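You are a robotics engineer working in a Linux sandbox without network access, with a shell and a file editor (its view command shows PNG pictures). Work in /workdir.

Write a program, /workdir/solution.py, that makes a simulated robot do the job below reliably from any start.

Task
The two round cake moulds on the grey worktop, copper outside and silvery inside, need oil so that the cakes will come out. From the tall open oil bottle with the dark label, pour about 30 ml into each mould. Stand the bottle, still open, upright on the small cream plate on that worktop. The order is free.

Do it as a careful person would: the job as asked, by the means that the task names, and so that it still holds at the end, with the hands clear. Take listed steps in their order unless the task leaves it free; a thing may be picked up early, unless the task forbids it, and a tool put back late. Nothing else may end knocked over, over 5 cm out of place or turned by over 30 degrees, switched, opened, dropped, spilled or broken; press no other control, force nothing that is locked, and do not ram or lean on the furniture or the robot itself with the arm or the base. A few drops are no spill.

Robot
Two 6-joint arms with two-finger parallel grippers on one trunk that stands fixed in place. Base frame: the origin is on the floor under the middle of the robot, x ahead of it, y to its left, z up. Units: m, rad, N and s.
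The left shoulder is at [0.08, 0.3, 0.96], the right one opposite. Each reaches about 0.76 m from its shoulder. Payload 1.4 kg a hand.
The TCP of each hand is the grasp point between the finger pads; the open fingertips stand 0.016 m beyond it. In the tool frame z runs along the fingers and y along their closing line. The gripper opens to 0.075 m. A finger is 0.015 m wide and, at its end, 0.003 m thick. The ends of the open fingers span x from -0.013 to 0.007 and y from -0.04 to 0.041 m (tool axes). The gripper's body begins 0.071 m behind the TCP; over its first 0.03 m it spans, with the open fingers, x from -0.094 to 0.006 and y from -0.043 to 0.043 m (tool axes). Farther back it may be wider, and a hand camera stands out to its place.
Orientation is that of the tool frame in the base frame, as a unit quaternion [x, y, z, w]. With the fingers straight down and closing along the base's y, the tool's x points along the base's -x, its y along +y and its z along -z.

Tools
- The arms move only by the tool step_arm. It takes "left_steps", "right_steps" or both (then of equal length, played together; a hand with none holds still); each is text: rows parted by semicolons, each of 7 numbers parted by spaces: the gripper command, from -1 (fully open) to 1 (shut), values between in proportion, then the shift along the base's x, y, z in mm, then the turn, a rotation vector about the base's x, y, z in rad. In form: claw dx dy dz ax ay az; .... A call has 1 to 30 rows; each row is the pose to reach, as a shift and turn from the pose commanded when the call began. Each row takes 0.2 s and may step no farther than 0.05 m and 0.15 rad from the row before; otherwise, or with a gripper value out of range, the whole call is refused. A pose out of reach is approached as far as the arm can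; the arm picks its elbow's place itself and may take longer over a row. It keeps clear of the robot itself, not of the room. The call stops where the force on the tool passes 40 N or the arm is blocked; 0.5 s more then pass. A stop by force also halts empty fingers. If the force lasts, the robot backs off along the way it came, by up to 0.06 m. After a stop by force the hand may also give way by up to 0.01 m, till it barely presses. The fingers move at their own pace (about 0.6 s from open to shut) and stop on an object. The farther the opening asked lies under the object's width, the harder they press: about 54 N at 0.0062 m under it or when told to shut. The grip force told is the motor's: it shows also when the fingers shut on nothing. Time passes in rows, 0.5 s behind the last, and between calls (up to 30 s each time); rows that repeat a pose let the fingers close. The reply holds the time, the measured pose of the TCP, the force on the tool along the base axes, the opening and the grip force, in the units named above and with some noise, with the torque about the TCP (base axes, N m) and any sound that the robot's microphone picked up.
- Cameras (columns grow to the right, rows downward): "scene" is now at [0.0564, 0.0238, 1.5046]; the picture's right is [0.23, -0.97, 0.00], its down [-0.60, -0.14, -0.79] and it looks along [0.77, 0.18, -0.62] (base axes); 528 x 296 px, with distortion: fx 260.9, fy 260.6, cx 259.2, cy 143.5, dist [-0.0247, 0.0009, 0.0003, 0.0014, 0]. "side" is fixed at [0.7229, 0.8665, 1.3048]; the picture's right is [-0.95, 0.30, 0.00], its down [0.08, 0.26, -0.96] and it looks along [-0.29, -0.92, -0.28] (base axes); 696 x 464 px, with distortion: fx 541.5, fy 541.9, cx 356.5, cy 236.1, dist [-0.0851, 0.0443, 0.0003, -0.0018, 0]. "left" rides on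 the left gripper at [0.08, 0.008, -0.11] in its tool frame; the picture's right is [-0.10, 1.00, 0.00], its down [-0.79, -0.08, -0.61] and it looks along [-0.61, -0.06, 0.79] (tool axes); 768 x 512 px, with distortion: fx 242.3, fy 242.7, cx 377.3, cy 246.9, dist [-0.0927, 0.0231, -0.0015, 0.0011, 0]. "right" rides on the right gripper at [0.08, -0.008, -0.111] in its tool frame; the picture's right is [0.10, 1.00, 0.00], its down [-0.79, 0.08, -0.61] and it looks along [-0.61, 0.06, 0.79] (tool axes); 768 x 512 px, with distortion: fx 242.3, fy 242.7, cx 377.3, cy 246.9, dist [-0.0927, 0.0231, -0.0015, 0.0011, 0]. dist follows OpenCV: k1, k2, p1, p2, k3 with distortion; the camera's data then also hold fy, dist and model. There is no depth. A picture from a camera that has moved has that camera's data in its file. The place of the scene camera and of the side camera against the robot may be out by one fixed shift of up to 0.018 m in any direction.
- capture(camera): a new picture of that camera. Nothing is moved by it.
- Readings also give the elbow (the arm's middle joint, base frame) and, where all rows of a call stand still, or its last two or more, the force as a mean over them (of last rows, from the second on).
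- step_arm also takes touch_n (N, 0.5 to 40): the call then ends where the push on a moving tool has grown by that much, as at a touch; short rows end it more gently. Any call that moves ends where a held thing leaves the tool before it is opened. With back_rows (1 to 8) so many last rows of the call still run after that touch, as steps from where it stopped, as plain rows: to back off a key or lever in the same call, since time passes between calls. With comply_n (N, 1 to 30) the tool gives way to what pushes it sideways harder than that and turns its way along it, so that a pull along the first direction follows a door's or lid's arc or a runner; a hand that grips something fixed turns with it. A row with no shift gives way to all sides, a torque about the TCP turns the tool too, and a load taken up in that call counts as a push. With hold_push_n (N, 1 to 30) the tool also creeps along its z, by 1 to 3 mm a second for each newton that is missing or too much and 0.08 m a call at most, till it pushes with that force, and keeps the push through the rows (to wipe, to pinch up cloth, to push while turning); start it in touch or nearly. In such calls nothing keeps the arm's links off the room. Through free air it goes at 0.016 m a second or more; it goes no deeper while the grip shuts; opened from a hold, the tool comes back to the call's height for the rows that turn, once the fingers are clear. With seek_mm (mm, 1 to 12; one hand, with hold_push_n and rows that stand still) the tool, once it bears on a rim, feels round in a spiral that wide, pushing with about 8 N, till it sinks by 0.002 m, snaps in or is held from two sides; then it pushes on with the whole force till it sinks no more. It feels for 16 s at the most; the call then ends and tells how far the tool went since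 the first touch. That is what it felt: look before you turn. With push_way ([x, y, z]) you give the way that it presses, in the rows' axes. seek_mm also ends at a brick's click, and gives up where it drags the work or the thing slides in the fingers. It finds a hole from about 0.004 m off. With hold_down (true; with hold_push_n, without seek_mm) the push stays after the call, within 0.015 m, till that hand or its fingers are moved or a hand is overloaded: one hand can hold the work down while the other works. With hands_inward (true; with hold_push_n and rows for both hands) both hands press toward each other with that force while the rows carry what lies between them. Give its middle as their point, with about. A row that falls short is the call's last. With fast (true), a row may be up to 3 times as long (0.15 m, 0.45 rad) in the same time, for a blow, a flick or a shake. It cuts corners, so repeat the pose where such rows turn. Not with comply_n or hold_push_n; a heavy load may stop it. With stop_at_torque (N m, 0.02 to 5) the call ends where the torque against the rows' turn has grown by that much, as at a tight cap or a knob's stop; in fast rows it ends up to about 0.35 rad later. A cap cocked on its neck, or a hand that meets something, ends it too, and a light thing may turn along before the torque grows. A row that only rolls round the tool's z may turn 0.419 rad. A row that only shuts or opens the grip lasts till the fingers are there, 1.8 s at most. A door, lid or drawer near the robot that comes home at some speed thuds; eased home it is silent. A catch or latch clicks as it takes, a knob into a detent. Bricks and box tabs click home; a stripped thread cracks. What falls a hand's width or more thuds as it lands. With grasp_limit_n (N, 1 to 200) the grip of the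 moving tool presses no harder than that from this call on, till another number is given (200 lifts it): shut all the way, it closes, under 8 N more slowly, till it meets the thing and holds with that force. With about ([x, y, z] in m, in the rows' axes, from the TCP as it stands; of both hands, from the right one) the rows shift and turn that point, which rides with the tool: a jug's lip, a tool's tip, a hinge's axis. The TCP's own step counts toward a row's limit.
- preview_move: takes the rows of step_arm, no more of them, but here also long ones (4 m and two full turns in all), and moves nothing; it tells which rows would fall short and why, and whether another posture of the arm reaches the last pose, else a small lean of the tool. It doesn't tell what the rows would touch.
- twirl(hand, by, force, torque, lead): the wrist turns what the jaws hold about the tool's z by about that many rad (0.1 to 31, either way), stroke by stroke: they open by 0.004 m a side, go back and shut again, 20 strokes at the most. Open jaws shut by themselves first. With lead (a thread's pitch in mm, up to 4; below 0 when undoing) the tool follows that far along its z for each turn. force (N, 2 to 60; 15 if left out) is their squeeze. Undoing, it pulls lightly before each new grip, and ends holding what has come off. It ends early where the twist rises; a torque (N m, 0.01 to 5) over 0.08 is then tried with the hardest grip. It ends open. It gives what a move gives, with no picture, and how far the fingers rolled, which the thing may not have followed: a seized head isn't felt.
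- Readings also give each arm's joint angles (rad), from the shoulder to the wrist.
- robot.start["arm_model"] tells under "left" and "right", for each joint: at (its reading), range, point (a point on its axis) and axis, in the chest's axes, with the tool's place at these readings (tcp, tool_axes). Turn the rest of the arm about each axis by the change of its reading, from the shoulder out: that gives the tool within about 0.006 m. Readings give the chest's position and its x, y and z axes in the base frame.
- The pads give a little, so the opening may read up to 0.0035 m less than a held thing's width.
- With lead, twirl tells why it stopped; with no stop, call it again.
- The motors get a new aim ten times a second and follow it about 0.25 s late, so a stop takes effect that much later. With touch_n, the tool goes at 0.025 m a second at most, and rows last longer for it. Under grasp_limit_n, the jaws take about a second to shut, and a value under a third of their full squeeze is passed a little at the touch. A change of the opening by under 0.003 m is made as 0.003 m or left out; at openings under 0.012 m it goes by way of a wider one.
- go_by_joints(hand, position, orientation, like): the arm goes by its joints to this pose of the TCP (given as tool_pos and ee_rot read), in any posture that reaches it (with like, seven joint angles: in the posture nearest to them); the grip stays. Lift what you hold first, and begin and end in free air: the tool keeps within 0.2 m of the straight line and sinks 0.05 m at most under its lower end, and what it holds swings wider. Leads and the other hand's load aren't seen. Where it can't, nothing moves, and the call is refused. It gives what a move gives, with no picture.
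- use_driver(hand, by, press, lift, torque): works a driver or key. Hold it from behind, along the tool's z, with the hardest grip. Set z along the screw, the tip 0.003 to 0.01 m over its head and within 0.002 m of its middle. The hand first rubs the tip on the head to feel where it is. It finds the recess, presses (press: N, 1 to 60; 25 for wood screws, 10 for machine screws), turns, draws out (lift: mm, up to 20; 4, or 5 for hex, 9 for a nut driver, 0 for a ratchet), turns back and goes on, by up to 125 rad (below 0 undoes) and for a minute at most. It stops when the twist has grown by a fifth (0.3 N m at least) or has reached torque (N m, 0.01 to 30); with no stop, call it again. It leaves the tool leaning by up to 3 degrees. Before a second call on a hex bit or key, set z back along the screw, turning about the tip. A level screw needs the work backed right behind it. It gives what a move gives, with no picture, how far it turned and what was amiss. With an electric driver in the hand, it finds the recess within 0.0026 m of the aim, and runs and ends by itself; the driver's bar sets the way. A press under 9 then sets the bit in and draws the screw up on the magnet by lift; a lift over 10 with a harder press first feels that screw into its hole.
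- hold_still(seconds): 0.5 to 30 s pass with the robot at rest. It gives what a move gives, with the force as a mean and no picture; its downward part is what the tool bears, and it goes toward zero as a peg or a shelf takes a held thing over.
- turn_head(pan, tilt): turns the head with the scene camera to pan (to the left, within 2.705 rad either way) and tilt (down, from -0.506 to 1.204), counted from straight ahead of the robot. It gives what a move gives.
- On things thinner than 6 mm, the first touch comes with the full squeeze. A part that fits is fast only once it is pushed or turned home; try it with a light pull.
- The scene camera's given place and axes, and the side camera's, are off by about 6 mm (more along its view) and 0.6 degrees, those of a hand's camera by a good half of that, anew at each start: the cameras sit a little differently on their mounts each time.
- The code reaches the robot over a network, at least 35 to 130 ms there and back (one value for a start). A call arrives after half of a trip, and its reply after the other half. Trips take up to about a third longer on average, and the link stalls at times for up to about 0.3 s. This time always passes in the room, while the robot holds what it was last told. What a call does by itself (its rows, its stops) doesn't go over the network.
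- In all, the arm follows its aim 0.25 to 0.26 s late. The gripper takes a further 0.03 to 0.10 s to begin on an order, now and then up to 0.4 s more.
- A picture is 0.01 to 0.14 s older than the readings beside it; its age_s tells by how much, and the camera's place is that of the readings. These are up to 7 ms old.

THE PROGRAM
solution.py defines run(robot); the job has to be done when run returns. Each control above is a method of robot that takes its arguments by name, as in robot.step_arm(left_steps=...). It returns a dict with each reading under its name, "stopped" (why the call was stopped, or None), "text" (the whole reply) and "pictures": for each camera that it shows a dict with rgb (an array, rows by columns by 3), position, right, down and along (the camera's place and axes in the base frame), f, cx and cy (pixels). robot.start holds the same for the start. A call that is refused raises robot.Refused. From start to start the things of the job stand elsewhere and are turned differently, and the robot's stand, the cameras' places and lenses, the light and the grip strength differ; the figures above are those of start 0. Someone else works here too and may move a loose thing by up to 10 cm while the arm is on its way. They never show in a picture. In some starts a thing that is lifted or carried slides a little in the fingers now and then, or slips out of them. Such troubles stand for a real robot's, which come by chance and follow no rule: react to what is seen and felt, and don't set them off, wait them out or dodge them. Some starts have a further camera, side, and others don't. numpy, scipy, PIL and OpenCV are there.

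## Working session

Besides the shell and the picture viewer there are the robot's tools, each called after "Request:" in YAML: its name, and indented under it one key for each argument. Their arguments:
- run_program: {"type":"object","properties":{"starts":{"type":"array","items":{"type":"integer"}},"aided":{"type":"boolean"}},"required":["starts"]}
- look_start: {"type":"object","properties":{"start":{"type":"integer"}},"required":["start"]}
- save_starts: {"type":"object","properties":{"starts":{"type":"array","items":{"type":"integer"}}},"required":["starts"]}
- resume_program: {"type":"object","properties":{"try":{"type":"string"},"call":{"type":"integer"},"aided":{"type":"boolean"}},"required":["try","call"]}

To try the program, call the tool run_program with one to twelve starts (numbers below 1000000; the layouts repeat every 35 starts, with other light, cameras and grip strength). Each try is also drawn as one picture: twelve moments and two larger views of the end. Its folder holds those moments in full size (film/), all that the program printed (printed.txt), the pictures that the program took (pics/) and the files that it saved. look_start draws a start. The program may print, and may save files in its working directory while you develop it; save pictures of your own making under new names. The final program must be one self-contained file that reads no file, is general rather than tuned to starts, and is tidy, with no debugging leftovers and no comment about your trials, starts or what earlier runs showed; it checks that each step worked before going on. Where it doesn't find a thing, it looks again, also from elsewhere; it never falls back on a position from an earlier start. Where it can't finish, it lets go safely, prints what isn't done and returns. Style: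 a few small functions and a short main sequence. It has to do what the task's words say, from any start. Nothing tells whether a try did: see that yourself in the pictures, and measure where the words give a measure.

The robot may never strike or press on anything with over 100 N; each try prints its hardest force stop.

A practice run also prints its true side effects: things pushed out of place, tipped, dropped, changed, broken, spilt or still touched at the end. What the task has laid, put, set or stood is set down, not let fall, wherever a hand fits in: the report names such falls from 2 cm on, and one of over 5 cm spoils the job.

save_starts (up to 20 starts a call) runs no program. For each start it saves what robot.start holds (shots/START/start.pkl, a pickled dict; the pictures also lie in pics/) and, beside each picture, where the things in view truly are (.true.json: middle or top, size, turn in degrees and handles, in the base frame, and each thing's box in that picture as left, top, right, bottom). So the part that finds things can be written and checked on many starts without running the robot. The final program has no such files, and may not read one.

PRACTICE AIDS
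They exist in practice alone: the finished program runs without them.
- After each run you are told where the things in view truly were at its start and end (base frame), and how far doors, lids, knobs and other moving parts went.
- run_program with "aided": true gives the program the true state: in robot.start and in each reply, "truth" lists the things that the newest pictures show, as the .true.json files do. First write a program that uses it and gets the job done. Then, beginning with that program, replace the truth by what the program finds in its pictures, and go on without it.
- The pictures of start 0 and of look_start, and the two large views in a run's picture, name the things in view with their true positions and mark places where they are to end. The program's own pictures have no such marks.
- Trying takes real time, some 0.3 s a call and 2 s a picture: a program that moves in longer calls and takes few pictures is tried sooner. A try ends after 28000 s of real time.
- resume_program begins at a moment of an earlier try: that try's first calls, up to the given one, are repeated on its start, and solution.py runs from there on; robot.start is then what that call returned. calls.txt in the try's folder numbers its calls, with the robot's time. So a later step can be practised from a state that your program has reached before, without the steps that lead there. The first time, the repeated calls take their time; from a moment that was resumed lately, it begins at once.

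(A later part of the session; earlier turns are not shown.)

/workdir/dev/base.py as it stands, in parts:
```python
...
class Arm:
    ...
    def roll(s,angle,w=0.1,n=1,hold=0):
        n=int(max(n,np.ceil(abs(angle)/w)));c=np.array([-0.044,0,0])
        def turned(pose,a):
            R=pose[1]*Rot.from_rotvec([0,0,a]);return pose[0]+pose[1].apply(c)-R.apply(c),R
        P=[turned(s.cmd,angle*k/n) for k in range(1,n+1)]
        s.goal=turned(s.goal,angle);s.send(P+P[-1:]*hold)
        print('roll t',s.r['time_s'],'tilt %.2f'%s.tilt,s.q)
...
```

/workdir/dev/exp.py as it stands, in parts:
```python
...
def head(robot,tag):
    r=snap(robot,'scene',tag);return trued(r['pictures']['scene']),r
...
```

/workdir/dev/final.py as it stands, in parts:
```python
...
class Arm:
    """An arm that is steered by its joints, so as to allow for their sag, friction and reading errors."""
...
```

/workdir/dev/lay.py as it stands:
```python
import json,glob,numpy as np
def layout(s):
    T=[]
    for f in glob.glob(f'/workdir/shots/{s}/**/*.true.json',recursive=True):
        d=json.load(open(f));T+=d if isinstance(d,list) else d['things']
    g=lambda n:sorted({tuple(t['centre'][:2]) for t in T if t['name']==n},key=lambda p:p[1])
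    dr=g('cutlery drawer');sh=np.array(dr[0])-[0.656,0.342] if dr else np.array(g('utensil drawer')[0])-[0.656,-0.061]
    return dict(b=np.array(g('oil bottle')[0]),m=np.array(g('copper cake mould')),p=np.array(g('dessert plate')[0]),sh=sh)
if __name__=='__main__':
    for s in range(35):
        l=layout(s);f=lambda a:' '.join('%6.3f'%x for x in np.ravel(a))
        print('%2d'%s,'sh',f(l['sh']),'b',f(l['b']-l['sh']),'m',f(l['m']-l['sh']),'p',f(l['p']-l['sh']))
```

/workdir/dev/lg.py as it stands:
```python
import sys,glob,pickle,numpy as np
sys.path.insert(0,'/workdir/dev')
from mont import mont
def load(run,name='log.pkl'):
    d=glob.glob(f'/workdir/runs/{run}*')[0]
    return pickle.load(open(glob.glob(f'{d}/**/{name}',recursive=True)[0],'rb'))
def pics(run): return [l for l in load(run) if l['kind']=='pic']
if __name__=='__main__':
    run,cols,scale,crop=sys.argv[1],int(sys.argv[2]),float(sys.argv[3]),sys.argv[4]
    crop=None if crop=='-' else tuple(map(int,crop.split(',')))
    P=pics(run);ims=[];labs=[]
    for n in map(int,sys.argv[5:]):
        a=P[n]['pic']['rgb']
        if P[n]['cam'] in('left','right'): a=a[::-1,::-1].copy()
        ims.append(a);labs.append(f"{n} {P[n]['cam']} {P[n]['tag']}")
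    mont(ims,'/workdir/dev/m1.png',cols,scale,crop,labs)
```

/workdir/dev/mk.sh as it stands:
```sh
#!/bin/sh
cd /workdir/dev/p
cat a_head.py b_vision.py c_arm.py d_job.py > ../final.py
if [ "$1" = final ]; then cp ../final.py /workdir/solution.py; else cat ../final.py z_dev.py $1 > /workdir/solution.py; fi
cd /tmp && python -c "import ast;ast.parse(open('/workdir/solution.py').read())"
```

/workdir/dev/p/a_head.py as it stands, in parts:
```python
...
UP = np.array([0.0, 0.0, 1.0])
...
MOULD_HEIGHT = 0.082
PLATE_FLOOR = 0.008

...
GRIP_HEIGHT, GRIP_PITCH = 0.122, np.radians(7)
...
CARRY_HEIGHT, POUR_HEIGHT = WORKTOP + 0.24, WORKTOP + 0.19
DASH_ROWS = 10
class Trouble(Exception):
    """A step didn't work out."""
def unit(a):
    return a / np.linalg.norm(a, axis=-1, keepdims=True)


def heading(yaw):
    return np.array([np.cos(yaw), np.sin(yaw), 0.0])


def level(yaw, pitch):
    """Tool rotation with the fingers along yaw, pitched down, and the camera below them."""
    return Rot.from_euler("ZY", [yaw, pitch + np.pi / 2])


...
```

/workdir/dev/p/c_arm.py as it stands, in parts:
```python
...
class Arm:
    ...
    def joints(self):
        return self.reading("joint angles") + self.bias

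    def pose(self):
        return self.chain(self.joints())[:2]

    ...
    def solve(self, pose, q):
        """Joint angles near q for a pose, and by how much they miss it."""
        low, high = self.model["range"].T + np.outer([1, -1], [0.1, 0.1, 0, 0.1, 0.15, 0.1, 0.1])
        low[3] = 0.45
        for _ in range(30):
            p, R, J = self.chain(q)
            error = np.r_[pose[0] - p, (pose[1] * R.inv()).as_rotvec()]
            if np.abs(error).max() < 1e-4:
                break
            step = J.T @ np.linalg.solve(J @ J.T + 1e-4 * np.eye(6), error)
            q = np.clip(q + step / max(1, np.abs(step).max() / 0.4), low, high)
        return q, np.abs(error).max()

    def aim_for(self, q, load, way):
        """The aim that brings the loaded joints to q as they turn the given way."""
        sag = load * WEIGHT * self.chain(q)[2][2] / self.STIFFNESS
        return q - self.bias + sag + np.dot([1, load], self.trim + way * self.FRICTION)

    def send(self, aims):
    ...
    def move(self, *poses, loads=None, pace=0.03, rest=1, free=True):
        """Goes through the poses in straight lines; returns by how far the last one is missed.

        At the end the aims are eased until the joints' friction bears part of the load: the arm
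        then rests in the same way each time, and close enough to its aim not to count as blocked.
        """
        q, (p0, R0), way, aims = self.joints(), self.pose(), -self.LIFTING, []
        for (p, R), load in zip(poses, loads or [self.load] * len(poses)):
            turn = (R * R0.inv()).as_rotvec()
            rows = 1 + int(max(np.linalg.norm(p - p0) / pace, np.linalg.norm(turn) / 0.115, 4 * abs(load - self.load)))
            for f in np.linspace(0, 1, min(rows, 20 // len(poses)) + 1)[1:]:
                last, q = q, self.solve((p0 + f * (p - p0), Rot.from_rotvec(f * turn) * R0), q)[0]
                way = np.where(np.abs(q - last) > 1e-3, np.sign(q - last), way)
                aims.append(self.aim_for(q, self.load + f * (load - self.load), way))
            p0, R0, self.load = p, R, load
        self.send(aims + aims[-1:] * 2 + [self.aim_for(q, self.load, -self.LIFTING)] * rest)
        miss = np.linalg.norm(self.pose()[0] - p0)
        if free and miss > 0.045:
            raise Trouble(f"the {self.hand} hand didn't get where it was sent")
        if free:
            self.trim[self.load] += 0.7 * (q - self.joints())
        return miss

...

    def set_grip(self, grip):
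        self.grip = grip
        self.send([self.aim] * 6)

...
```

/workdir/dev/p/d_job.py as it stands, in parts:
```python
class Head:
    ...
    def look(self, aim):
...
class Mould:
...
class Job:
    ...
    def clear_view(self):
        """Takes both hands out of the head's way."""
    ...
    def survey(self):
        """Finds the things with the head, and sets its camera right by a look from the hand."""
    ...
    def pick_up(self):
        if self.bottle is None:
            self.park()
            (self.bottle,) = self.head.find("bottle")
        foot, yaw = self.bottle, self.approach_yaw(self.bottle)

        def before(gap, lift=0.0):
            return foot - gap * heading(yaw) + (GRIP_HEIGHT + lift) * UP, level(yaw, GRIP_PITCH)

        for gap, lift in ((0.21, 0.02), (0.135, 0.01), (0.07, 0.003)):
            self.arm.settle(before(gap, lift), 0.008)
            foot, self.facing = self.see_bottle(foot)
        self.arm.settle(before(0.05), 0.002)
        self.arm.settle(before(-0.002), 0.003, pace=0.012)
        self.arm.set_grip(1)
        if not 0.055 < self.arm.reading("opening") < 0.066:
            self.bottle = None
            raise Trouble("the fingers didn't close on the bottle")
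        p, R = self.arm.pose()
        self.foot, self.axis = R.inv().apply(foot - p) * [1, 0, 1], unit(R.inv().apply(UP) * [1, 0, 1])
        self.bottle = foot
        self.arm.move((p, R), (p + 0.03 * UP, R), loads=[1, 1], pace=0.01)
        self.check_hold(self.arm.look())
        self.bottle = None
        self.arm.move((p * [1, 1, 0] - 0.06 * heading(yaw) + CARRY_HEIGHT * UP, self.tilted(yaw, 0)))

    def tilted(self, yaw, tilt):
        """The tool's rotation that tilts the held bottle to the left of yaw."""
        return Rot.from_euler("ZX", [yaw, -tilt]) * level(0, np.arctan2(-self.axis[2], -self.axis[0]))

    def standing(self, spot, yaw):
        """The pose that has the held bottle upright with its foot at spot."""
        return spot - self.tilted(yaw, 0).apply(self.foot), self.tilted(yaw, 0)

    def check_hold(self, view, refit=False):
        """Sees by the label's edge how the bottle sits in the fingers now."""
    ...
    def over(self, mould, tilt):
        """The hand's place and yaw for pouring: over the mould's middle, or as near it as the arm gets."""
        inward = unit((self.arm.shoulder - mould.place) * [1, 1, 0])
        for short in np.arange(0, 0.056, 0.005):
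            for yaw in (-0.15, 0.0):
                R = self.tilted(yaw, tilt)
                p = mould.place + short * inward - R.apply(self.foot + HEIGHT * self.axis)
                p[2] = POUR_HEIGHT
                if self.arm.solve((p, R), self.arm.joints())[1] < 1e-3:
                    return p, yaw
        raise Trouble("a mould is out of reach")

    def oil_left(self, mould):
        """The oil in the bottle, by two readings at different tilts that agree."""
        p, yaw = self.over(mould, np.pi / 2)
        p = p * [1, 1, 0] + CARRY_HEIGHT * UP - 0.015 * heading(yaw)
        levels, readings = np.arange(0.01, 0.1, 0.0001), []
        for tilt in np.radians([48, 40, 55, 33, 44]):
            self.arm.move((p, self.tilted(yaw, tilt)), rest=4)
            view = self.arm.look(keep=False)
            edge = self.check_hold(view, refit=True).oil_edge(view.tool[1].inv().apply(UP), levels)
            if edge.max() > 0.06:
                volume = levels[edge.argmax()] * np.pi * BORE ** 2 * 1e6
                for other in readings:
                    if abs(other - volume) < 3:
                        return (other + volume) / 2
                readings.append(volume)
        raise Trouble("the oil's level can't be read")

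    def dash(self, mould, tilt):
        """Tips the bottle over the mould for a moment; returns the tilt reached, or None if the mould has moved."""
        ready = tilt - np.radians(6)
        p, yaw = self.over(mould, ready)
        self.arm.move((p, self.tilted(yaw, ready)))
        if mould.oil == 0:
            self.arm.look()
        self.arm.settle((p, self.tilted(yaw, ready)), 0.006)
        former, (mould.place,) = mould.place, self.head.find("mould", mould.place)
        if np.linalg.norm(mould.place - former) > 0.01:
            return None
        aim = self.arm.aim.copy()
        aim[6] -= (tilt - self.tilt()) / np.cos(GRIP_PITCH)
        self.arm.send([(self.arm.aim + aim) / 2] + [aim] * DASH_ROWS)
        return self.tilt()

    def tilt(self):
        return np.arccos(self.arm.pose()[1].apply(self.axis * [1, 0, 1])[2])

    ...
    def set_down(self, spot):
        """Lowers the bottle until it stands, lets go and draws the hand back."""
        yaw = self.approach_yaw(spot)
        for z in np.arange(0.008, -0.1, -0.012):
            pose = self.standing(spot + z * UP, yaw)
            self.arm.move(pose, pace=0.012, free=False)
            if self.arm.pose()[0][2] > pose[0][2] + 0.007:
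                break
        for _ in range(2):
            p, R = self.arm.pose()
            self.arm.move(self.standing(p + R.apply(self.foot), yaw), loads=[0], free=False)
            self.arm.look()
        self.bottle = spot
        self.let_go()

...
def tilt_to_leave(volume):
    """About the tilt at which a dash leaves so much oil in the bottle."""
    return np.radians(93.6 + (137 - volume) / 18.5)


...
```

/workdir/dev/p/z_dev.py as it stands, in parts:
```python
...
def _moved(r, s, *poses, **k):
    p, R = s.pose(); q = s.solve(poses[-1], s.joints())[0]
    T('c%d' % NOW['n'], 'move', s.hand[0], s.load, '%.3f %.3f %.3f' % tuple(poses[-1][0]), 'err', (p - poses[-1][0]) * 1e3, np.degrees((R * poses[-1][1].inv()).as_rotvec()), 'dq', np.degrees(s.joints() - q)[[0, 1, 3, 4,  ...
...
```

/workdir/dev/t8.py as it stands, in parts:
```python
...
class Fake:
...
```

```bash
cd /workdir; sed -n 6,150p runs/013_start10/trace.txt | cut -c1-190
```

```text
   9.4 == survey
  11.5    search pic 1 bottle_score 0.602 -0.020 e[25. 12.] 0.43
  11.5    search pic 2 plate_score 0.569 -0.177 e[ 8. 13.] 0.93
  11.5    search pic 3 mould_score 0.580 0.112 e[10. 12.] 0.89 0.607 0.297 e[12. 13.] 0.88
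  18.8 c9 move r 0 0.390 -0.090 1.110 err [-1.9 -0.2  0.6] [0.  0.2 0.2] dq [ 0.1 -0.2 -0.   0.4 -0.1  0. ] lag  6  1.0 op 75.0
  18.8 c10 look pic 4 bias [ 0.2  0.5 -0. ]  ([0.577, -0.032, 1.059], 0, [0.89, 1.228])
  18.8    search pic 4 plate_score 0.566 -0.193 e[ 5. -3.] 0.92
  18.8    search pic 4 mould_score 0.572 0.103 e[2. 3.] 0.65
  18.8    search pic 4 mould_score 0.604 0.289 e[9. 5.] 0.52
  18.8 == pick_up
  22.2 c11 move r 0 0.397 -0.093 1.032 err [ 0.7  1.9 -0.7] [-0.1 -0.1  0.3] dq [ 0.1  0.5 -0.1 -0.4 -0.2 -0.1] lag  6  1.1 op 75.0
  22.2 c12 look pic 5 bias [-0.1  0.3 -0.4]  ([0.577, -0.032, 1.059], 0, [0.89, 1.228])
  22.2    standing [-12.4  -1.    4. ] e [8. 0.] z 0.8940 phi 150 sc 0.86
  25.3 c13 move r 0 0.456 -0.072 1.026 err [ 0.8 -1.4  1. ] [ 0.2 -0.1 -0.1] dq [-0.3 -0.1  0.  -0.2 -0.2  0. ] lag  7  1.3 op 75.0
  25.3 c14 look pic 6 bias [-0.1  0.4 -0.4]  ([0.577, -0.032, 1.059], 0, [0.89, 1.228])
  25.3    standing [ 0.6 -1.5  1. ] e [ 8.5 -1.5] z 0.8950 phi 165 sc 0.79
  28.2 c15 move r 0 0.519 -0.054 1.020 err [-0.2 -0.9  2.4] [ 0.1 -0.3 -0.2] dq [ 0.  -0.3  0.  -0.   0.2 -0.1] lag 10  1.4 op 75.0
  28.2 c16 look pic 7 bias [ 0.1  0.  -0.3]  ([0.577, -0.032, 1.059], 0, [0.89, 1.228])
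  28.2    standing [-5.2  2.5 -0.5] e [3.3 1. ] z 0.8945 phi 160 sc 0.73
  30.9 c17 move r 0 0.532 -0.046 1.017 err [-0.8 -0.5  0.6] [-0.   0.1  0.1] dq [-0.  -0.3  0.1  0.3 -0.1  0. ] lag 10  1.2 op 75.0
  33.1 c18 move r 0 0.582 -0.030 1.017 err [-0.1  1.9  0.3] [ 0.2 -0.1  0.1] dq [ 0.2  0.2 -0.1 -0.3  0.1  0.2] lag 11  1.5 op 75.0
  38.5 c20 move r 1 0.582 -0.030 1.045 err [-1.7 -3.  -8.2] [-0.9  1.1  0.1] dq [-0.2 -0.   0.7  0.7 -0.3 -0.2] lag 50  8.8 op 60.5
  38.5 c21 look pic 8 bias [ 0.4 -0.4 -0.2]  ([0.575, -0.032, 1.08], 2, [0.909, 1.25])
  38.5    label 0.0549 0.64/0.06
  38.5    hold grip 119.0 z -2.1 y 0.0 pitch 7.0 roll -0.0
  41.2 c22 move r 1 0.525 -0.048 1.130 err [-0.8 -0.3  0.6] [0.1 0.2 0.1] dq [-0.1 -0.2 -0.1  0.5 -0.2  0.2] lag 44  8.3 op 60.5
  44.9 c23 move r 1 0.530 -0.114 1.130 err [ 1.   0.4 -3.3] [-0.2  0.3 -0.4] dq [ 0.   0.6 -0.2  0.1  0.4  0.1] lag 27  5.1 op 60.5
  44.9 c24 look pic 9 bias [ 0.4 -0.4 -0.2] [-0.2 -0.4 -0.1] ([0.529, -0.075, 1.156], 49, [1.013, 1.299])
  44.9    refit 0.36
  44.9    label 0.0489 0.40/0.06
  44.9    hold grip 123.2 z -7.5 y 0.7 pitch 7.9 roll -0.0
  44.9    oil 153.0 0.22/0.04
  47.9 c25 move r 1 0.530 -0.114 1.130 err [-1.2 -1.8  0.5] [-0.1 -0.1 -0.1] dq [-0.1 -0.4  0.5 -0.3  0.1 -0.2] lag 26  5.2 op 60.5
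  47.9 c26 look pic 10 bias [ 0.4 -0.4 -0.2] [-0.2 -0.6 -0.1] ([0.527, -0.081, 1.165], 40, [1.01, 1.321])
  47.9    refit 0.42
  47.9    label 0.0528 0.38/0.06
  47.9    hold grip 123.4 z -7.6 y 0.5 pitch 7.9 roll -0.0
  47.9    oil 151.7 0.25/0.06
  47.9 LEFT 152.3
  51.3 c27 move r 1 0.551 -0.112 1.080 err [-0.1  1.3 -4.2] [-0.9  0.6  0. ] dq [ 0.1  0.5  0.1  0.   0.1 -0.6] lag 28  5.2 op 60.5
  51.3 c28 look pic 11 bias [-1.3 -0.4 -1.6]  ([0.553, -0.062, 1.075], 89, [1.03, 1.12])
  53.1 c29 move r 1 0.551 -0.112 1.080 err [1.5 1.7 3. ] [ 0.1 -0.1  0.2] dq [ 0.   0.1 -0.8  0.6 -0.1  0.1] lag 23  4.8 op 60.5
  53.1    search pic 12 mould_score 0.575 0.101 e[5.3 1. ] 0.91
  56.4 c31 DASH aim 93.58 got 94.06 lag 28  5.5
  59.9 c32 move r 1 0.536 -0.110 1.130 err [-2.   0.5  4. ] [ 1.  -0.9 -0.1] dq [ 0.2 -0.5  0.3 -0.8  0.3  0.4] lag 23  4.3 op 60.5
  59.9 c33 look pic 13 bias [-1.3 -0.4 -1.6] [ 0.2  0.3 -0.2] ([0.533, -0.073, 1.159], 47, [1.014, 1.305])
  59.9    refit 0.40
  59.9    label 0.0529 0.42/0.05
  59.9    hold grip 123.5 z -7.3 y 0.6 pitch 7.7 roll -0.2
  59.9    oil 138.7 0.23/0.04
  62.8 c34 move r 1 0.536 -0.110 1.130 err [ 0.8  0.1 -1.6] [-0.1  0.1  0.1] dq [-0.1  0.2  0.1 -0.2 -0.2 -0.1] lag 27  5.1 op 60.5
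  62.8 c35 look pic 14 bias [-1.3 -0.4 -1.6] [ 0.2  0.3 -0.5] ([0.535, -0.077, 1.158], 40, [1.002, 1.313])
  62.8    refit 0.34
  62.8    label 0.0537 0.41/0.06
  62.8    hold grip 122.9 z -7.2 y 0.9 pitch 6.9 roll 0.1
  62.8    oil 137.7 0.18/0.06
  62.8 LEFT 138.2
  66.3 c36 move r 1 0.550 -0.113 1.080 err [ 1.6  0.9 -4.6] [-0.9  0.7  0.1] dq [-0.1  0.6 -0.1  0.2 -0.2 -0.5] lag 28  5.2 op 60.5
  67.8 c37 move r 1 0.550 -0.113 1.080 err [-1.2 -0.3  0.9] [ 0.2 -0.2  0. ] dq [ 0.1 -0.3  0.3 -0.3  0.   0.1] lag 25  4.6 op 60.5
  67.8    search pic 15 mould_score 0.579 0.100 e[9.3 0. ] 0.88
  71.0 c39 DASH aim 94.78 got 95.46 lag 28  5.5
  74.7 c40 move r 1 0.539 -0.112 1.130 err [-0.1 -1.   5.4] [ 0.8 -0.6 -0.3] dq [-0.1 -0.2 -0.6  0.2  0.2  0.4] lag 23  4.5 op 60.0
  74.7 c41 look pic 16 bias [-1.3 -0.4 -1.6] [ 0.1  0.  -0.2] ([0.535, -0.074, 1.161], 47, [1.017, 1.305])
  74.7    refit 0.41
  74.7    label 0.0526 0.41/0.08
  74.7    hold grip 123.2 z -8.6 y 0.6 pitch 7.4 roll 0.1
  74.7    oil 112.8 0.27/0.05
  77.6 c42 move r 1 0.539 -0.112 1.130 err [0.5 0.5 4.2] [ 0.4 -0.3 -0. ] dq [-0.  -0.  -0.8  0.5 -0.   0.3] lag 21  4.6 op 60.0
  77.6 c43 look pic 17 bias [-1.3 -0.4 -1.6] [-0.   0.6 -0.5] ([0.536, -0.077, 1.163], 40, [1.008, 1.318])
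  77.6    refit 0.34
  77.6    label 0.0537 0.39/0.12
  77.6    hold grip 122.5 z -9.0 y 0.9 pitch 7.2 roll 0.2
  77.6    oil 112.6 0.30/0.05
  77.6 LEFT 112.7
  82.1 TROUBLE the right hand didn't get where it was sent
  82.1 == recover
  82.1 == stand_on_plate
  88.8 c45 move r 1 0.504 -0.309 1.129 err [ 1.5 -2.1 -4.2] [ 0.1  0.2 -0.1] dq [-0.4  0.5  0.4 -0.6 -0.3  0.1] lag 40  7.9 op 60.0
  88.8    search pic 18 plate_score 0.564 -0.189 e[3.3 1. ] 0.92
  92.1 c47 move r 1 0.573 -0.188 1.060 err [-1.   1.8 -0.1] [-0.  -0.2  0.1] dq [ 0.3 -0.1  0.3 -0.4  0.2 -0.1] lag 44  7.9 op 60.0
  92.1 c48 look pic 19 bias [0.5 0.3 0.1]  ([0.564, -0.186, 1.099], 2, [0.929, 1.269])
  93.9 c49 move r 1 0.573 -0.188 1.045 err [-0.8  0.7 -0. ] [-0.   0.1  0.2] dq [ 0.1 -0.1  0.1  0.2 -0.1 -0. ] lag 44  8.1 op 59.6
  93.9 == set_down
  95.6 c50 move r 1 0.573 -0.188 1.028 err [-0.5 -1.4 -1.7] [-0.1  0.3  0. ] dq [-0.2 -0.   0.2  0.2 -0.3 -0. ] lag 46  8.3 op 59.6
  97.0 c51 move r 1 0.573 -0.188 1.016 err [ 1.3 -2.6  2.4] [ 0.1 -0.4 -0.2] dq [-0.3 -0.  -0.1 -0.3 -0.1 -0. ] lag 41  7.6 op 59.6
  98.7 c52 move r 1 0.573 -0.188 1.004 err [ 3.  -1.2 14.6] [ 0.5 -2.6 -0.1] dq [-0.2 -0.6 -0.3 -1.7 -0.1 -0.1] lag 29  5.4 op 59.6
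 101.0 c53 move r 0 0.582 -0.188 1.019 err [ 0.7 -0.5 -1.6] [0.  0.3 0.1] dq [-0.2  0.2 -0.2  0.3 -0.3  0.1] lag  8  1.2 op 59.6
 101.0 c54 look pic 20 bias [0.2 0.3 0.4]  ([0.574, -0.188, 1.064], 0, [0.895, 1.233])
 102.8 c55 move r 0 0.583 -0.188 1.019 err [ 0.9 -0.5  0.5] [ 0.4  0.1 -0.3] dq [-0.   0.1 -0.3  0.3  0.2  0.4] lag 10  1.5 op 59.6
 102.8 c56 look pic 21 bias [0.3 0.4 0.3]  ([0.575, -0.187, 1.064], 0, [0.895, 1.233])
 102.8 == let_go
 109.3 c58 move r 0 0.435 -0.210 1.034 err [-0.  -0.9 -3.3] [-0.2  0.6 -0.1] dq [-0.2  0.3  0.   0.3 -0.1 -0.1] lag  5  0.8 op 75.0
 109.3 c59 look pic 22 bias [0.1 0.4 0.3]  ([0.575, -0.188, 1.064], 0, [0.895, 1.233])
 109.3    standing [ 9.6 -1.7 -3.5] e [-1.1 -2.7] z 0.8945 phi 165 sc 0.73
 109.3 == pick_up
 112.5 c60 move r 0 0.366 -0.222 1.036 err [ 0.7 -0.3 -3.6] [-0.3  0.4  0.1] dq [-0.2  0.5  0.2 -0.3 -0.2 -0.2] lag  4  0.9 op 75.0
 112.5 c61 look pic 23 bias [-0.2  0.3  0.1]  ([0.575, -0.188, 1.064], 0, [0.895, 1.233])
 112.5    standing [0.9 0.6 0. ] e [-0.2 -2.1] z 0.8945 phi 155 sc 0.71
 115.5 c62 move r 0 0.441 -0.210 1.026 err [ 1.3 -1.3  1.8] [-0.   0.  -0.2] dq [-0.2  0.  -0.5  0.5 -0.  -0. ] lag  7  1.0 op 75.0
 115.5 c63 look pic 24 bias [0.  0.3 0.2]  ([0.575, -0.188, 1.064], 0, [0.895, 1.233])
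 115.5    standing [-0.9 -0.6  0.5] e [-1.1 -2.7] z 0.8950 phi 155 sc 0.79
 118.6 c64 move r 0 0.505 -0.201 1.020 err [-2.   0.3 -2.7] [-0.1  0.5  0.1] dq [ 0.1 -0.2  0.4  0.3  0.   0.1] lag  4  0.6 op 75.0
 118.6 c65 look pic 25 bias [0.1 0.2 0.2]  ([0.575, -0.188, 1.064], 0, [0.895, 1.233])
 118.6    standing [-0.1  0.6 -0.5] e [-1.2 -2.1] z 0.8945 phi 165 sc 0.73
 121.3 c66 move r 0 0.524 -0.198 1.017 err [0.5 0.2 1.8] [ 0.1 -0.4  0.2] dq [-0.1 -0.   0.  -0.5 -0.3  0. ] lag  7  1.2 op 75.0
 123.6 c67 move r 0 0.576 -0.190 1.017 err [ 0.  -0.3  0.8] [ 0.  -0.2 -0.1] dq [-0.  -0.1  0.1 -0.2  0.1 -0. ] lag  7  1.2 op 75.0
 128.7 c69 move r 1 0.575 -0.190 1.046 err [-1.5 -0.9  2.3] [ 0.  -0.2 -0.2] dq [-0.  -0.5  0.3  0.   0.2 -0. ] lag 45  8.1 op 60.3
 128.7 c70 look pic 26 bias [0.7 0.3 0.3]  ([0.573, -0.189, 1.092], 0, [0.923, 1.262])
 128.7    label 0.0525 0.38/0.37
 128.7    hold grip 122.4 z -1.6 y 0.0 pitch 6.9 roll -0.0
 131.5 c71 move r 1 0.516 -0.199 1.130 err [1.4 1.7 0.1] [-0.1  0.1 -0.1] dq [ 0.3  0.4 -0.5  0.2  0.3  0. ] lag 43  8.1 op 60.3
 135.9 TROUBLE the right hand didn't get where it was sent
 135.9 == recover
 135.9 == stand_on_plate
 141.3 c73 move r 1 0.496 -0.310 1.129 err [-1.8 -0.4  2.4] [ 0.5 -0.3  0. ] dq [-0.2 -0.5  0.1  0.  -0.3  0.5] lag 38  7.7 op 59.6
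 141.3    search pic 27 plate_score 0.564 -0.189 e[3.3 1. ] 0.92
 144.5 c75 move r 1 0.566 -0.189 1.060 err [-1.2  0.7 -2.2] [0.  0.2 0.3] dq [-0.  -0.1  0.4 -0.1 -0.4  0.1] lag 45  8.2 op 59.6
 144.5 c76 look pic 28 bias [0.7 0.1 0.2]  ([0.563, -0.185, 1.102], 0, [0.933, 1.271])
 146.4 c77 move r 1 0.566 -0.189 1.045 err [-0.3 -0.  -2.5] [-0.1  0.4 -0.2] dq [0.1 0.1 0.  0.2 0.3 0. ] lag 47  8.5 op 59.6
 146.4 == set_down
 148.2 c78 move r 1 0.566 -0.189 1.028 err [ 1.4 -0.6  1.3] [-0.4 -0.1 -0.2] dq [-0.   0.1 -0.4  0.2  0.2 -0.4] lag 45  8.3 op 59.6
 149.8 c79 move r 1 0.566 -0.189 1.016 err [ 2.3 -0.3  2.8] [ 0.2 -0.7 -0. ] dq [-0.1  0.3 -0.3 -0.7 -0.1  0. ] lag 43  7.6 op 59.6
 151.5 c80 move r 1 0.566 -0.189 1.004 err [ 5.   1.3 14.7] [ 0.5 -2.8  0.1] dq [-0.  -0.  -0.8 -2.  -0.1 -0.2] lag 30  5.5 op 59.6
 153.8 c81 move r 0 0.577 -0.186 1.019 err [ 0.7  0.2 -1.6] [-0.1  0.4 -0.1] dq [ 0.   0.3 -0.3  0.4  0.1  0. ] lag  6  0.8 op 59.6
 153.8 c82 look pic 29 bias [0.3 0.2 0.2]  ([0.577, -0.184, 1.064], 0, [0.895, 1.233])
 155.7 c83 move r 0 0.578 -0.186 1.019 err [-0.1 -0.1 -0.5] [ 0.   0.1 -0.1] dq [ 0.   0.  -0.   0.1  0.2  0.1] lag  7  1.0 op 59.6
 155.7 c84 look pic 30 bias [0.1 0.3 0.1]  ([0.577, -0.184, 1.064], 0, [0.895, 1.233])
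 155.7 == let_go
 162.3 c86 move r 0 0.430 -0.208 1.034 err [-0.6 -0.5 -3.1] [-0.2  0.7 -0.3] dq [ 0.1  0.1 -0.   0.7  0.5  0.1] lag  3  0.5 op 74.5
 162.3 c87 look pic 31 bias [0.1 0.4 0.2]  ([0.578, -0.185, 1.064], 0, [0.895, 1.233])
 162.3    standing [12.   0.9 -3.5] e [-1.6 -3.1] z 0.8945 phi 165 sc 0.81
 162.3 == pick_up
 165.4 c88 move r 0 0.369 -0.219 1.036 err [ 0.7  0.2 -1.7] [-0.1  0.3 -0.1] dq [ 0.1  0.5 -0.  -0.1  0.2  0.1] lag  4  0.9 op 74.5
 165.4 c89 look pic 32 bias [-0.1  0.3  0.1]  ([0.578, -0.185, 1.064], 0, [0.895, 1.233])
 165.4    standing [0.5 2.5 1. ] e [-1.1 -0.5] z 0.8955 phi 155 sc 0.74
 168.7 c90 move r 0 0.443 -0.206 1.028 err [ 1.6 -0.9  0.7] [ 0.1 -0.  -0.1] dq [-0.3  0.3 -0.3  0.  -0.2  0.1] lag  6  1.0 op 74.5
 168.7 c91 look pic 33 bias [-0.   0.3  0.1]  ([0.578, -0.185, 1.064], 0, [0.895, 1.233])
 168.7    standing [-0.5 -2.4 -1. ] e [-1.6 -2.9] z 0.8945 phi 165 sc 0.83
 171.9 c92 move r 0 0.507 -0.198 1.020 err [0.3 0.9 2.5] [ 0.  -0.2 -0.2] dq [ 0.2 -0.1 -0.3  0.2  0.4  0. ] lag  8  1.2 op 74.5
 171.9 c93 look pic 34 bias [0.1 0.4 0.2]  ([0.578, -0.185, 1.064], 0, [0.895, 1.233])
 171.9    standing [1.  0.2 0. ] e [-0.6 -2.7] z 0.8945 phi 160 sc 0.81
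 174.6 c94 move r 0 0.528 -0.195 1.017 err [0.4 1.1 1.7] [ 0.  -0.1  0.2] dq [ 0.1 -0.1 -0.3  0.3 -0.1  0. ] lag  9  1.3 op 74.5
 176.0 c95 move r 0 0.528 -0.195 1.017 err [-0.9  0.2 -2.3] [-0.3  0.3  0.1] dq [ 0.1  0.   0.2  0.  -0.  -0.2] lag  6  0.9 op 74.5
 177.6 c96 move r 0 0.528 -0.195 1.017 err [-0.9  0.5 -2.3] [ 0.2  0.5 -0. ] dq [0.1 0.  0.1 0.3 0.  0.3] lag  4  0.7 op 74.5
 179.1 c97 move r 0 0.528 -0.195 1.017 err [ 0.1  0.6 -0.1] [-0.1  0.   0.1] dq [ 0.1  0.  -0.1  0.  -0.  -0.1] lag  5  0.7 op 74.5
```

View /workdir/runs/013_start10/film.png

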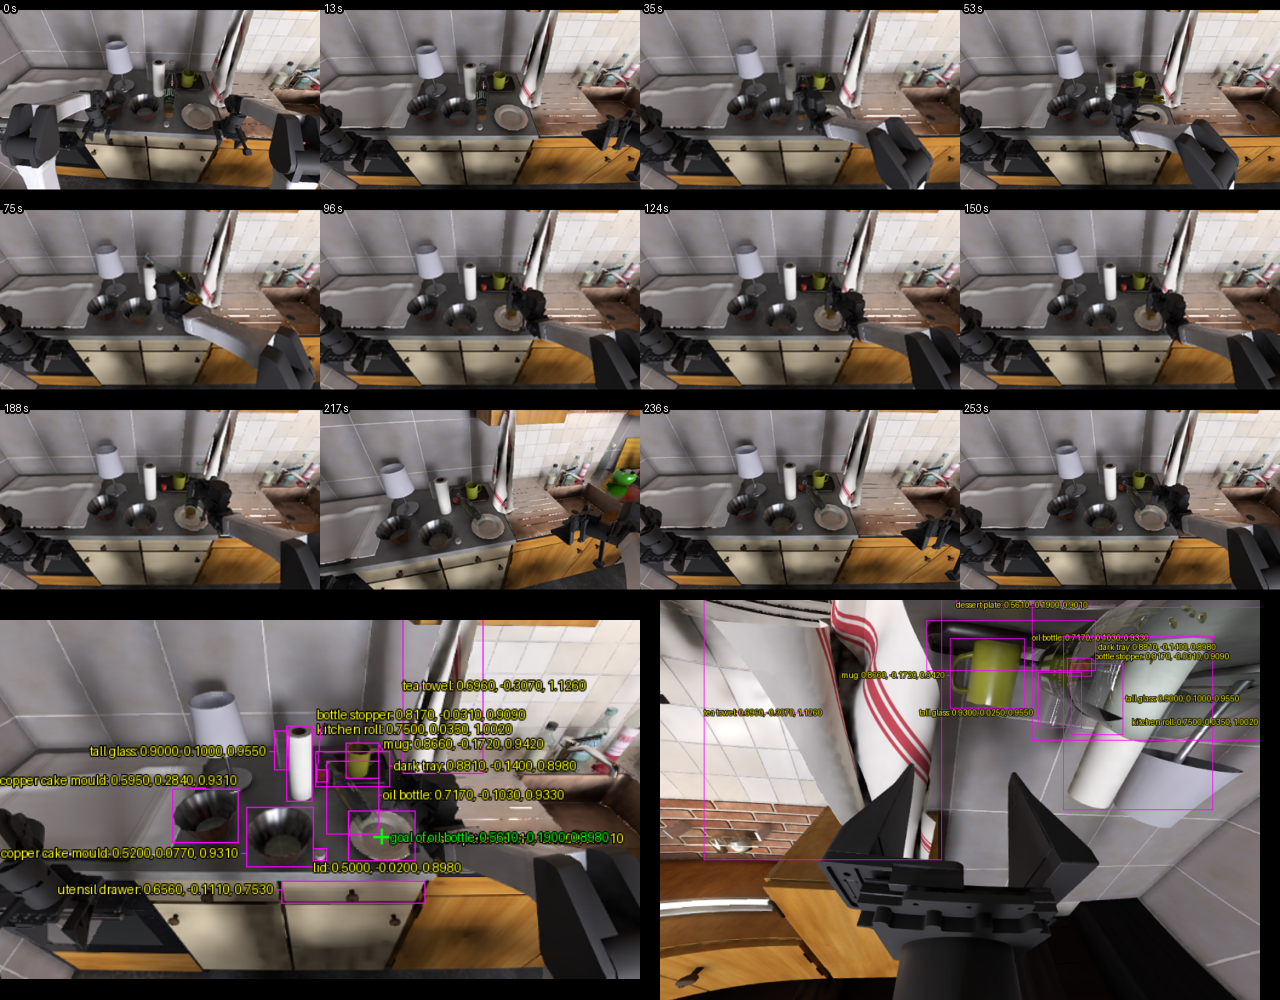

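```bash
cd /workdir; sed -n 151,185p runs/013_start10/trace.txt | cut -c1-170; cd dev; cat > t11.py <<'E'
exec(open('/workdir/dev/t8.py').read().split('for n in (8')[0])
np.set_printoptions(precision=3)
A=Arm(Fake(10),'right')
L=load('013_start10')
for l in L[42:45]:
    if l['kind']=='step_arm': print(l['r']['right_tool_pos'],l['r']['right_joint angles'],l['aim'],l['r']['stopped']);
print(np.array([r.split() for r in L[43]['kw']['right_steps'].split(';')],float))
E
python t11.py
```

```text
 181.3 c98 move r 0 0.579 -0.187 1.017 err [-0.7 -1.5  3. ] [ 0.  -0.5  0.1] dq [-0.2 -0.4  0.3 -0.3 -0.3 -0.1] lag  8  1.2 op 74.5
 182.8 c99 move r 0 0.579 -0.187 1.017 err [-0.2  0.1 -0.1] [ 0.3  0.1 -0.1] dq [-0.  -0.   0.   0.1  0.   0.3] lag  7  1.0 op 74.5
 188.2 TROUBLE the right hand didn't get where it was sent
 188.2 == recover
 188.2 == set_down
 190.7 c102 move r 1 0.579 -0.188 1.024 err [ 8.2 -1.1 65.1] [  1.9 -10.8  -0.8] dq [-0.  -2.3 -2.1 -6.6  0.8 -0.7] lag 19  2.5 op 59.6
 193.2 c103 move r 0 0.610 -0.185 1.092 err [-0.8  0.7 -1.4] [-0.2  0.6 -0. ] dq [ 0.1 -0.  -0.2  0.8  0.2 -0. ] lag  6  0.5 op 59.6
 193.2 c104 look pic 35 bias [0.3 0.3 0.2]  ([0.596, -0.184, 1.065], 12, [0.892, 1.238])
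 195.1 c105 move r 0 0.607 -0.184 1.090 err [-0.3 -0.6 -0.7] [ 0.1  0.1 -0.3] dq [ 0.  -0.   0.2 -0.1  0.3  0.2] lag  6  1.0 op 59.6
 195.1 c106 look pic 36 bias [0.1 0.4 0.3]  ([0.594, -0.185, 1.065], 12, [0.892, 1.238])
 195.1 == let_go
 201.4 c108 move r 0 0.458 -0.207 1.106 err [ 1.8 -1.   2.7] [-0.3 -0.7 -0.3] dq [-0.   0.2 -0.2 -0.7  0.3 -0.4] lag  9  1.5 op 74.5
 201.4 == pick_up
 203.5 c109 move r 0 0.370 -0.219 1.036 err [ 0.  -1.1 -1.1] [-0.2  0.1 -0.5] dq [ 0.2  0.1  0.1 -0.   0.7 -0.1] lag  4  0.9 op 74.5
 203.5 c110 look pic 37 bias [-0.1  0.5  0.2]  ([0.717, -0.103, 0.933], 95, [0.879, 0.987])
 203.5    standing [  6.6  -2.6 -21. ] e [-133.   -87.3] z 0.8735 phi 70 sc 0.29
 203.5    search pic 37 bottle_score 0.524 -0.225 e[-192.6 -121.7] 0.05
 203.5    standing [ 24.2  -0.7 -15.5] e [-168.5 -122.4] z 0.8790 phi 0 sc 0.39
 203.5    standing [ 2.4 -4.6  0. ] e [-166.1 -127. ] z 0.8790 phi 0 sc 0.39
 203.5 TROUBLE the bottle isn't where it was
 203.5 == recover
 203.5 == let_go
 208.4 == pick_up
 211.3 c112 move r 0 0.330 -0.400 1.100 err [ 0.8  0.4 -0.8] [0.2 0.1 0.1] dq [ 0.2  0.1  0.1 -0.3  0.   0.2] lag  2  0.4 op 74.5
 211.3    search pic 38 bottle_score 0.808 -0.208 e[  91. -105.] 0.22
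 214.2    search pic 39 bottle_score 0.810 -0.210 e[  93. -107.] 0.23
 217.3    search pic 40 bottle_score 0.822 -0.218 e[ 105. -115.] 0.24
 217.3 TROUBLE the bottle wasn't found
 217.3 == recover
 217.3 == let_go
 220.9 == pick_up
 222.4 c119 move r 0 0.330 -0.400 1.100 err [-0.2 -0.4  0.8] [ 0.   0.  -0.1] dq [-0.1  0.  -0.2  0.1  0.   0.1] lag  3  0.5 op 74.5
 223.6    search pic 41 bottle_score 0.809 -0.209 e[  92. -106.] 0.26
 226.6    search pic 42 bottle_score 0.804 -0.208 e[  87. -105.] 0.23
 229.5    search pic 43 bottle_score 0.813 -0.215 e[  96. -112.] 0.22
[0.5551, 0.053, 1.0178] [0.894, 1.203, 0.0, 0.408, 0.536, 2.775, -0.679] [ 0.895  1.191  0.     0.448  0.483  2.757 -0.661] None
[0.5031, -0.3107, 1.1202] [-0.119, -0.211, 0.0, 2.093, -0.155, 1.312, -0.005] [-0.117 -0.232  0.     2.075 -0.252  1.308 -0.01 ] None
[[   1.       0.341   28.966   15.19     0.004   -0.023   -0.017]
 [   1.       2.975   54.862   14.105   -0.016   -0.015   -0.018]
 [   1.       5.563   80.635   13.201   -0.036   -0.007   -0.019]
 [   1.       8.083  106.258   12.439   -0.056    0.001   -0.021]
 [   1.      10.483  131.655   11.738   -0.077    0.008   -0.022]
 [   1.      12.676  156.71    10.947   -0.098    0.015   -0.023]
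 [   1.      14.909  164.253  -23.383   -0.185    0.08    -0.029]
 [   1.      15.491  169.945  -57.449   -0.274    0.143   -0.034]
 [   1.      14.517  173.83   -91.061   -0.364    0.205   -0.039]
 [   1.      12.09   175.964 -124.043   -0.455    0.265   -0.043]
 [   1.      12.09   175.964 -124.043   -0.455    0.265   -0.043]
 [   1.      12.09   175.964 -124.043   -0.455    0.265   -0.043]
 [   1.      17.321  172.556 -138.254   -0.477    0.296   -0.027]
 [   1.      17.321  172.556 -138.254   -0.477    0.296   -0.027]
 [   1.      17.321  172.556 -138.254   -0.477    0.296   -0.027]
 [   1.      17.321  172.556 -138.254   -0.477    0.296   -0.027]]
```

```bash
cd /workdir/dev/p; python - <<'E'
s=open('c_arm.py').read()
s=s.replace('''        """Joint angles near q for a pose, and by how much they miss it."""''','''        """Joint angles near q for a pose, or None where it is out of reach."""''')
s=s.replace('''            if np.abs(error).max() < 1e-4:
                break
''','''            if np.abs(error).max() < 1e-4:
                return q
''')
s=s.replace('''        return q, np.abs(error).max()
''','''        return None

    def reaches(self, pose):
        return self.solve(pose, self.joints()) is not None
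''')
s=s.replace('''        q, (p0, R0), way, aims = self.joints(), self.pose(), -self.LIFTING, []
        for (p, R), load in zip(poses, loads or [self.load] * len(poses)):
            turn = (R * R0.inv()).as_rotvec()
            rows = 1 + int(max(np.linalg.norm(p - p0) / pace, np.linalg.norm(turn) / 0.115, 4 * abs(load - self.load)))
            for f in np.linspace(0, 1, min(rows, 20 // len(poses)) + 1)[1:]:
                last, q = q, self.solve((p0 + f * (p - p0), Rot.from_rotvec(f * turn) * R0), q)[0]
                way = np.where(np.abs(q - last) > 1e-3, np.sign(q - last), way)
                aims.append(self.aim_for(q, self.load + f * (load - self.load), way))
            p0, R0, self.load = p, R, load
''','''        q, (p0, R0), load0, way, aims = self.joints(), self.pose(), self.load, -self.LIFTING, []
        for (p, R), load in zip(poses, loads or [load0] * len(poses)):
            turn = (R * R0.inv()).as_rotvec()
            rows = 1 + int(max(np.linalg.norm(p - p0) / pace, np.linalg.norm(turn) / 0.115, 4 * abs(load - load0)))
            for f in np.linspace(0, 1, min(rows, 20 // len(poses)) + 1)[1:]:
                step = self.solve((p0 + f * (p - p0), Rot.from_rotvec(f * turn) * R0), q)
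                if step is not None:
                    q, way = step, np.where(np.abs(step - q) > 1e-3, np.sign(step - q), way)
                    aims.append(self.aim_for(q, load0 + f * (load - load0), way))
            if step is None:
                raise Trouble(f"a pose is out of the {self.hand} arm's reach")
            p0, R0, load0 = p, R, load
        self.load = load0
''')
open('c_arm.py','w').write(s)
s=open('a_head.py').read()
s=s.replace("PLATE_FLOOR = 0.008","PLATE_FLOOR = 0.005")
open('a_head.py','w').write(s)
s=open('z_dev.py').read()
s=s.replace("s.solve(poses[-1], s.joints())[0]","s.solve(poses[-1], s.joints()); q = s.joints() if q is None else q")
open('z_dev.py','w').write(s)
s=open('d_job.py').read()
s=s.replace('''        self.check_hold(self.arm.look())
        self.bottle = None
        self.arm.move((p * [1, 1, 0] - 0.06 * heading(yaw) + CARRY_HEIGHT * UP, self.tilted(yaw, 0)))
''','''        p[2] = CARRY_HEIGHT
        self.arm.move((p, R), pace=0.02)
        self.bottle = None
        self.arm.move((p - 0.04 * heading(yaw), self.tilted(yaw, 0)), (p - 0.08 * heading(yaw), self.tilted(yaw, 0.7)))
        self.check_hold(self.arm.look(), refit=True)
''')
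s=s.replace("if self.arm.solve((p, R), self.arm.joints())[1] < 1e-3:","if self.arm.reaches((p, R)):")
s=s.replace('''        p = p * [1, 1, 0] + CARRY_HEIGHT * UP - 0.015 * heading(yaw)
''','''        p[2] = CARRY_HEIGHT
        away = (p - self.arm.shoulder) * [1, 1, 0]
        p -= unit(away) * max(0.015, np.linalg.norm(away) - 0.6)
''')
s=s.replace('''        aim = self.arm.aim.copy()
        aim[6] -= (tilt - self.tilt()) / np.cos(GRIP_PITCH)
        self.arm.send([(self.arm.aim + aim) / 2] + [aim] * DASH_ROWS)
        return self.tilt()
''','''        self.arm.roll(self.tilt() - tilt + np.radians(2.5), rows=3)
        self.arm.roll(self.tilt() - tilt, rows=DASH_ROWS)
        return self.tilt()
''')
s=s.replace('''        for _ in range(2):
            p, R = self.arm.pose()
            self.arm.move(self.standing(p + R.apply(self.foot), yaw), loads=[0], free=False)
            self.arm.look()
''','''        p, R = self.arm.pose()
        if p[2] < pose[0][2] + 0.03:
            p, R = np.r_[pose[0][:2], p[2]], pose[1]
        self.arm.move((p, R), (p, R), loads=[0.5, 0], free=False)
        self.arm.look()
''')
open('d_job.py','w').write(s)
s=open('c_arm.py').read()
s=s.replace('''    def set_grip(self, grip):''','''    def roll(self, angle, rows):
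        """Turns the last joint alone, and stays for so many rows."""
        self.send([self.aim + angle * np.eye(7)[6]] * rows)

    def set_grip(self, grip):''')
open('c_arm.py','w').write(s)
E
cat > e1.py <<'E'
def experiment(robot):
    global DASH_ROWS
    job = Job(robot); job.clear_view(); job.survey(); spot = job.bottle.copy(); job.pick_up()
    m = Mould(job.moulds[0].place + [0, -0.15, 0]); m.place[0] = 0.56
    job.head.find = lambda kind, near: [near]
    v = job.oil_left(m); t = tilt_to_leave(v - 12); V = [v]
    for d, rows in ((0, 10), (0, 10), (0, 28), (0.8, 4), (0.8, 10), (0.8, 28), (0.8, 10), (0.8, 10)):
        t += np.radians(d); DASH_ROWS = rows
        try:
            got = job.dash(m, t); m.oil = 1; V.append(job.oil_left(m))
        except Trouble as e: print(e); break
        print('%.2f/%d:%.1f>%.1f' % (np.degrees(got), rows, V[-2], V[-1]), end=' ')
    print('total %.1f' % (V[0] - V[-1]))
E
sh ../mk.sh e1.py; cd ..; cat > t12.py <<'E'
exec(open('/workdir/dev/t8.py').read().split('for n in (8')[0])
A=Arm(Fake(0),'right');q=np.array([0.6,1.0,0,1.2,-0.5,2.0,-0.8])
for b in (0.5,0.6,0.7,0.8):
  for yaw in (-0.15,0):
    print(b,yaw,[max(r for r in np.arange(0.4,0.8,0.01) if A.solve((np.r_[A.shoulder[:2]+r*heading(b)[:2],1.13],Rot.from_euler('ZX',[yaw,-np.radians(t)])*level(0,0.14)),q) is not None).round(2) for t in (0,33,55)])
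E
python t12.py | sed 's/np.float64//g'
```

```text
0.5 -0.15 [(0.65), (0.63), (0.63)]
0.5 0 [(0.67), (0.65), (0.65)]
0.6 -0.15 [(0.64), (0.61), (0.61)]
0.6 0 [(0.66), (0.64), (0.64)]
0.7 -0.15 [(0.62), (0.59), (0.59)]
0.7 0 [(0.65), (0.62), (0.62)]
0.8 -0.15 [(0.6), (0.57), (0.56)]
0.8 0 [(0.63), (0.6), (0.6)]
```

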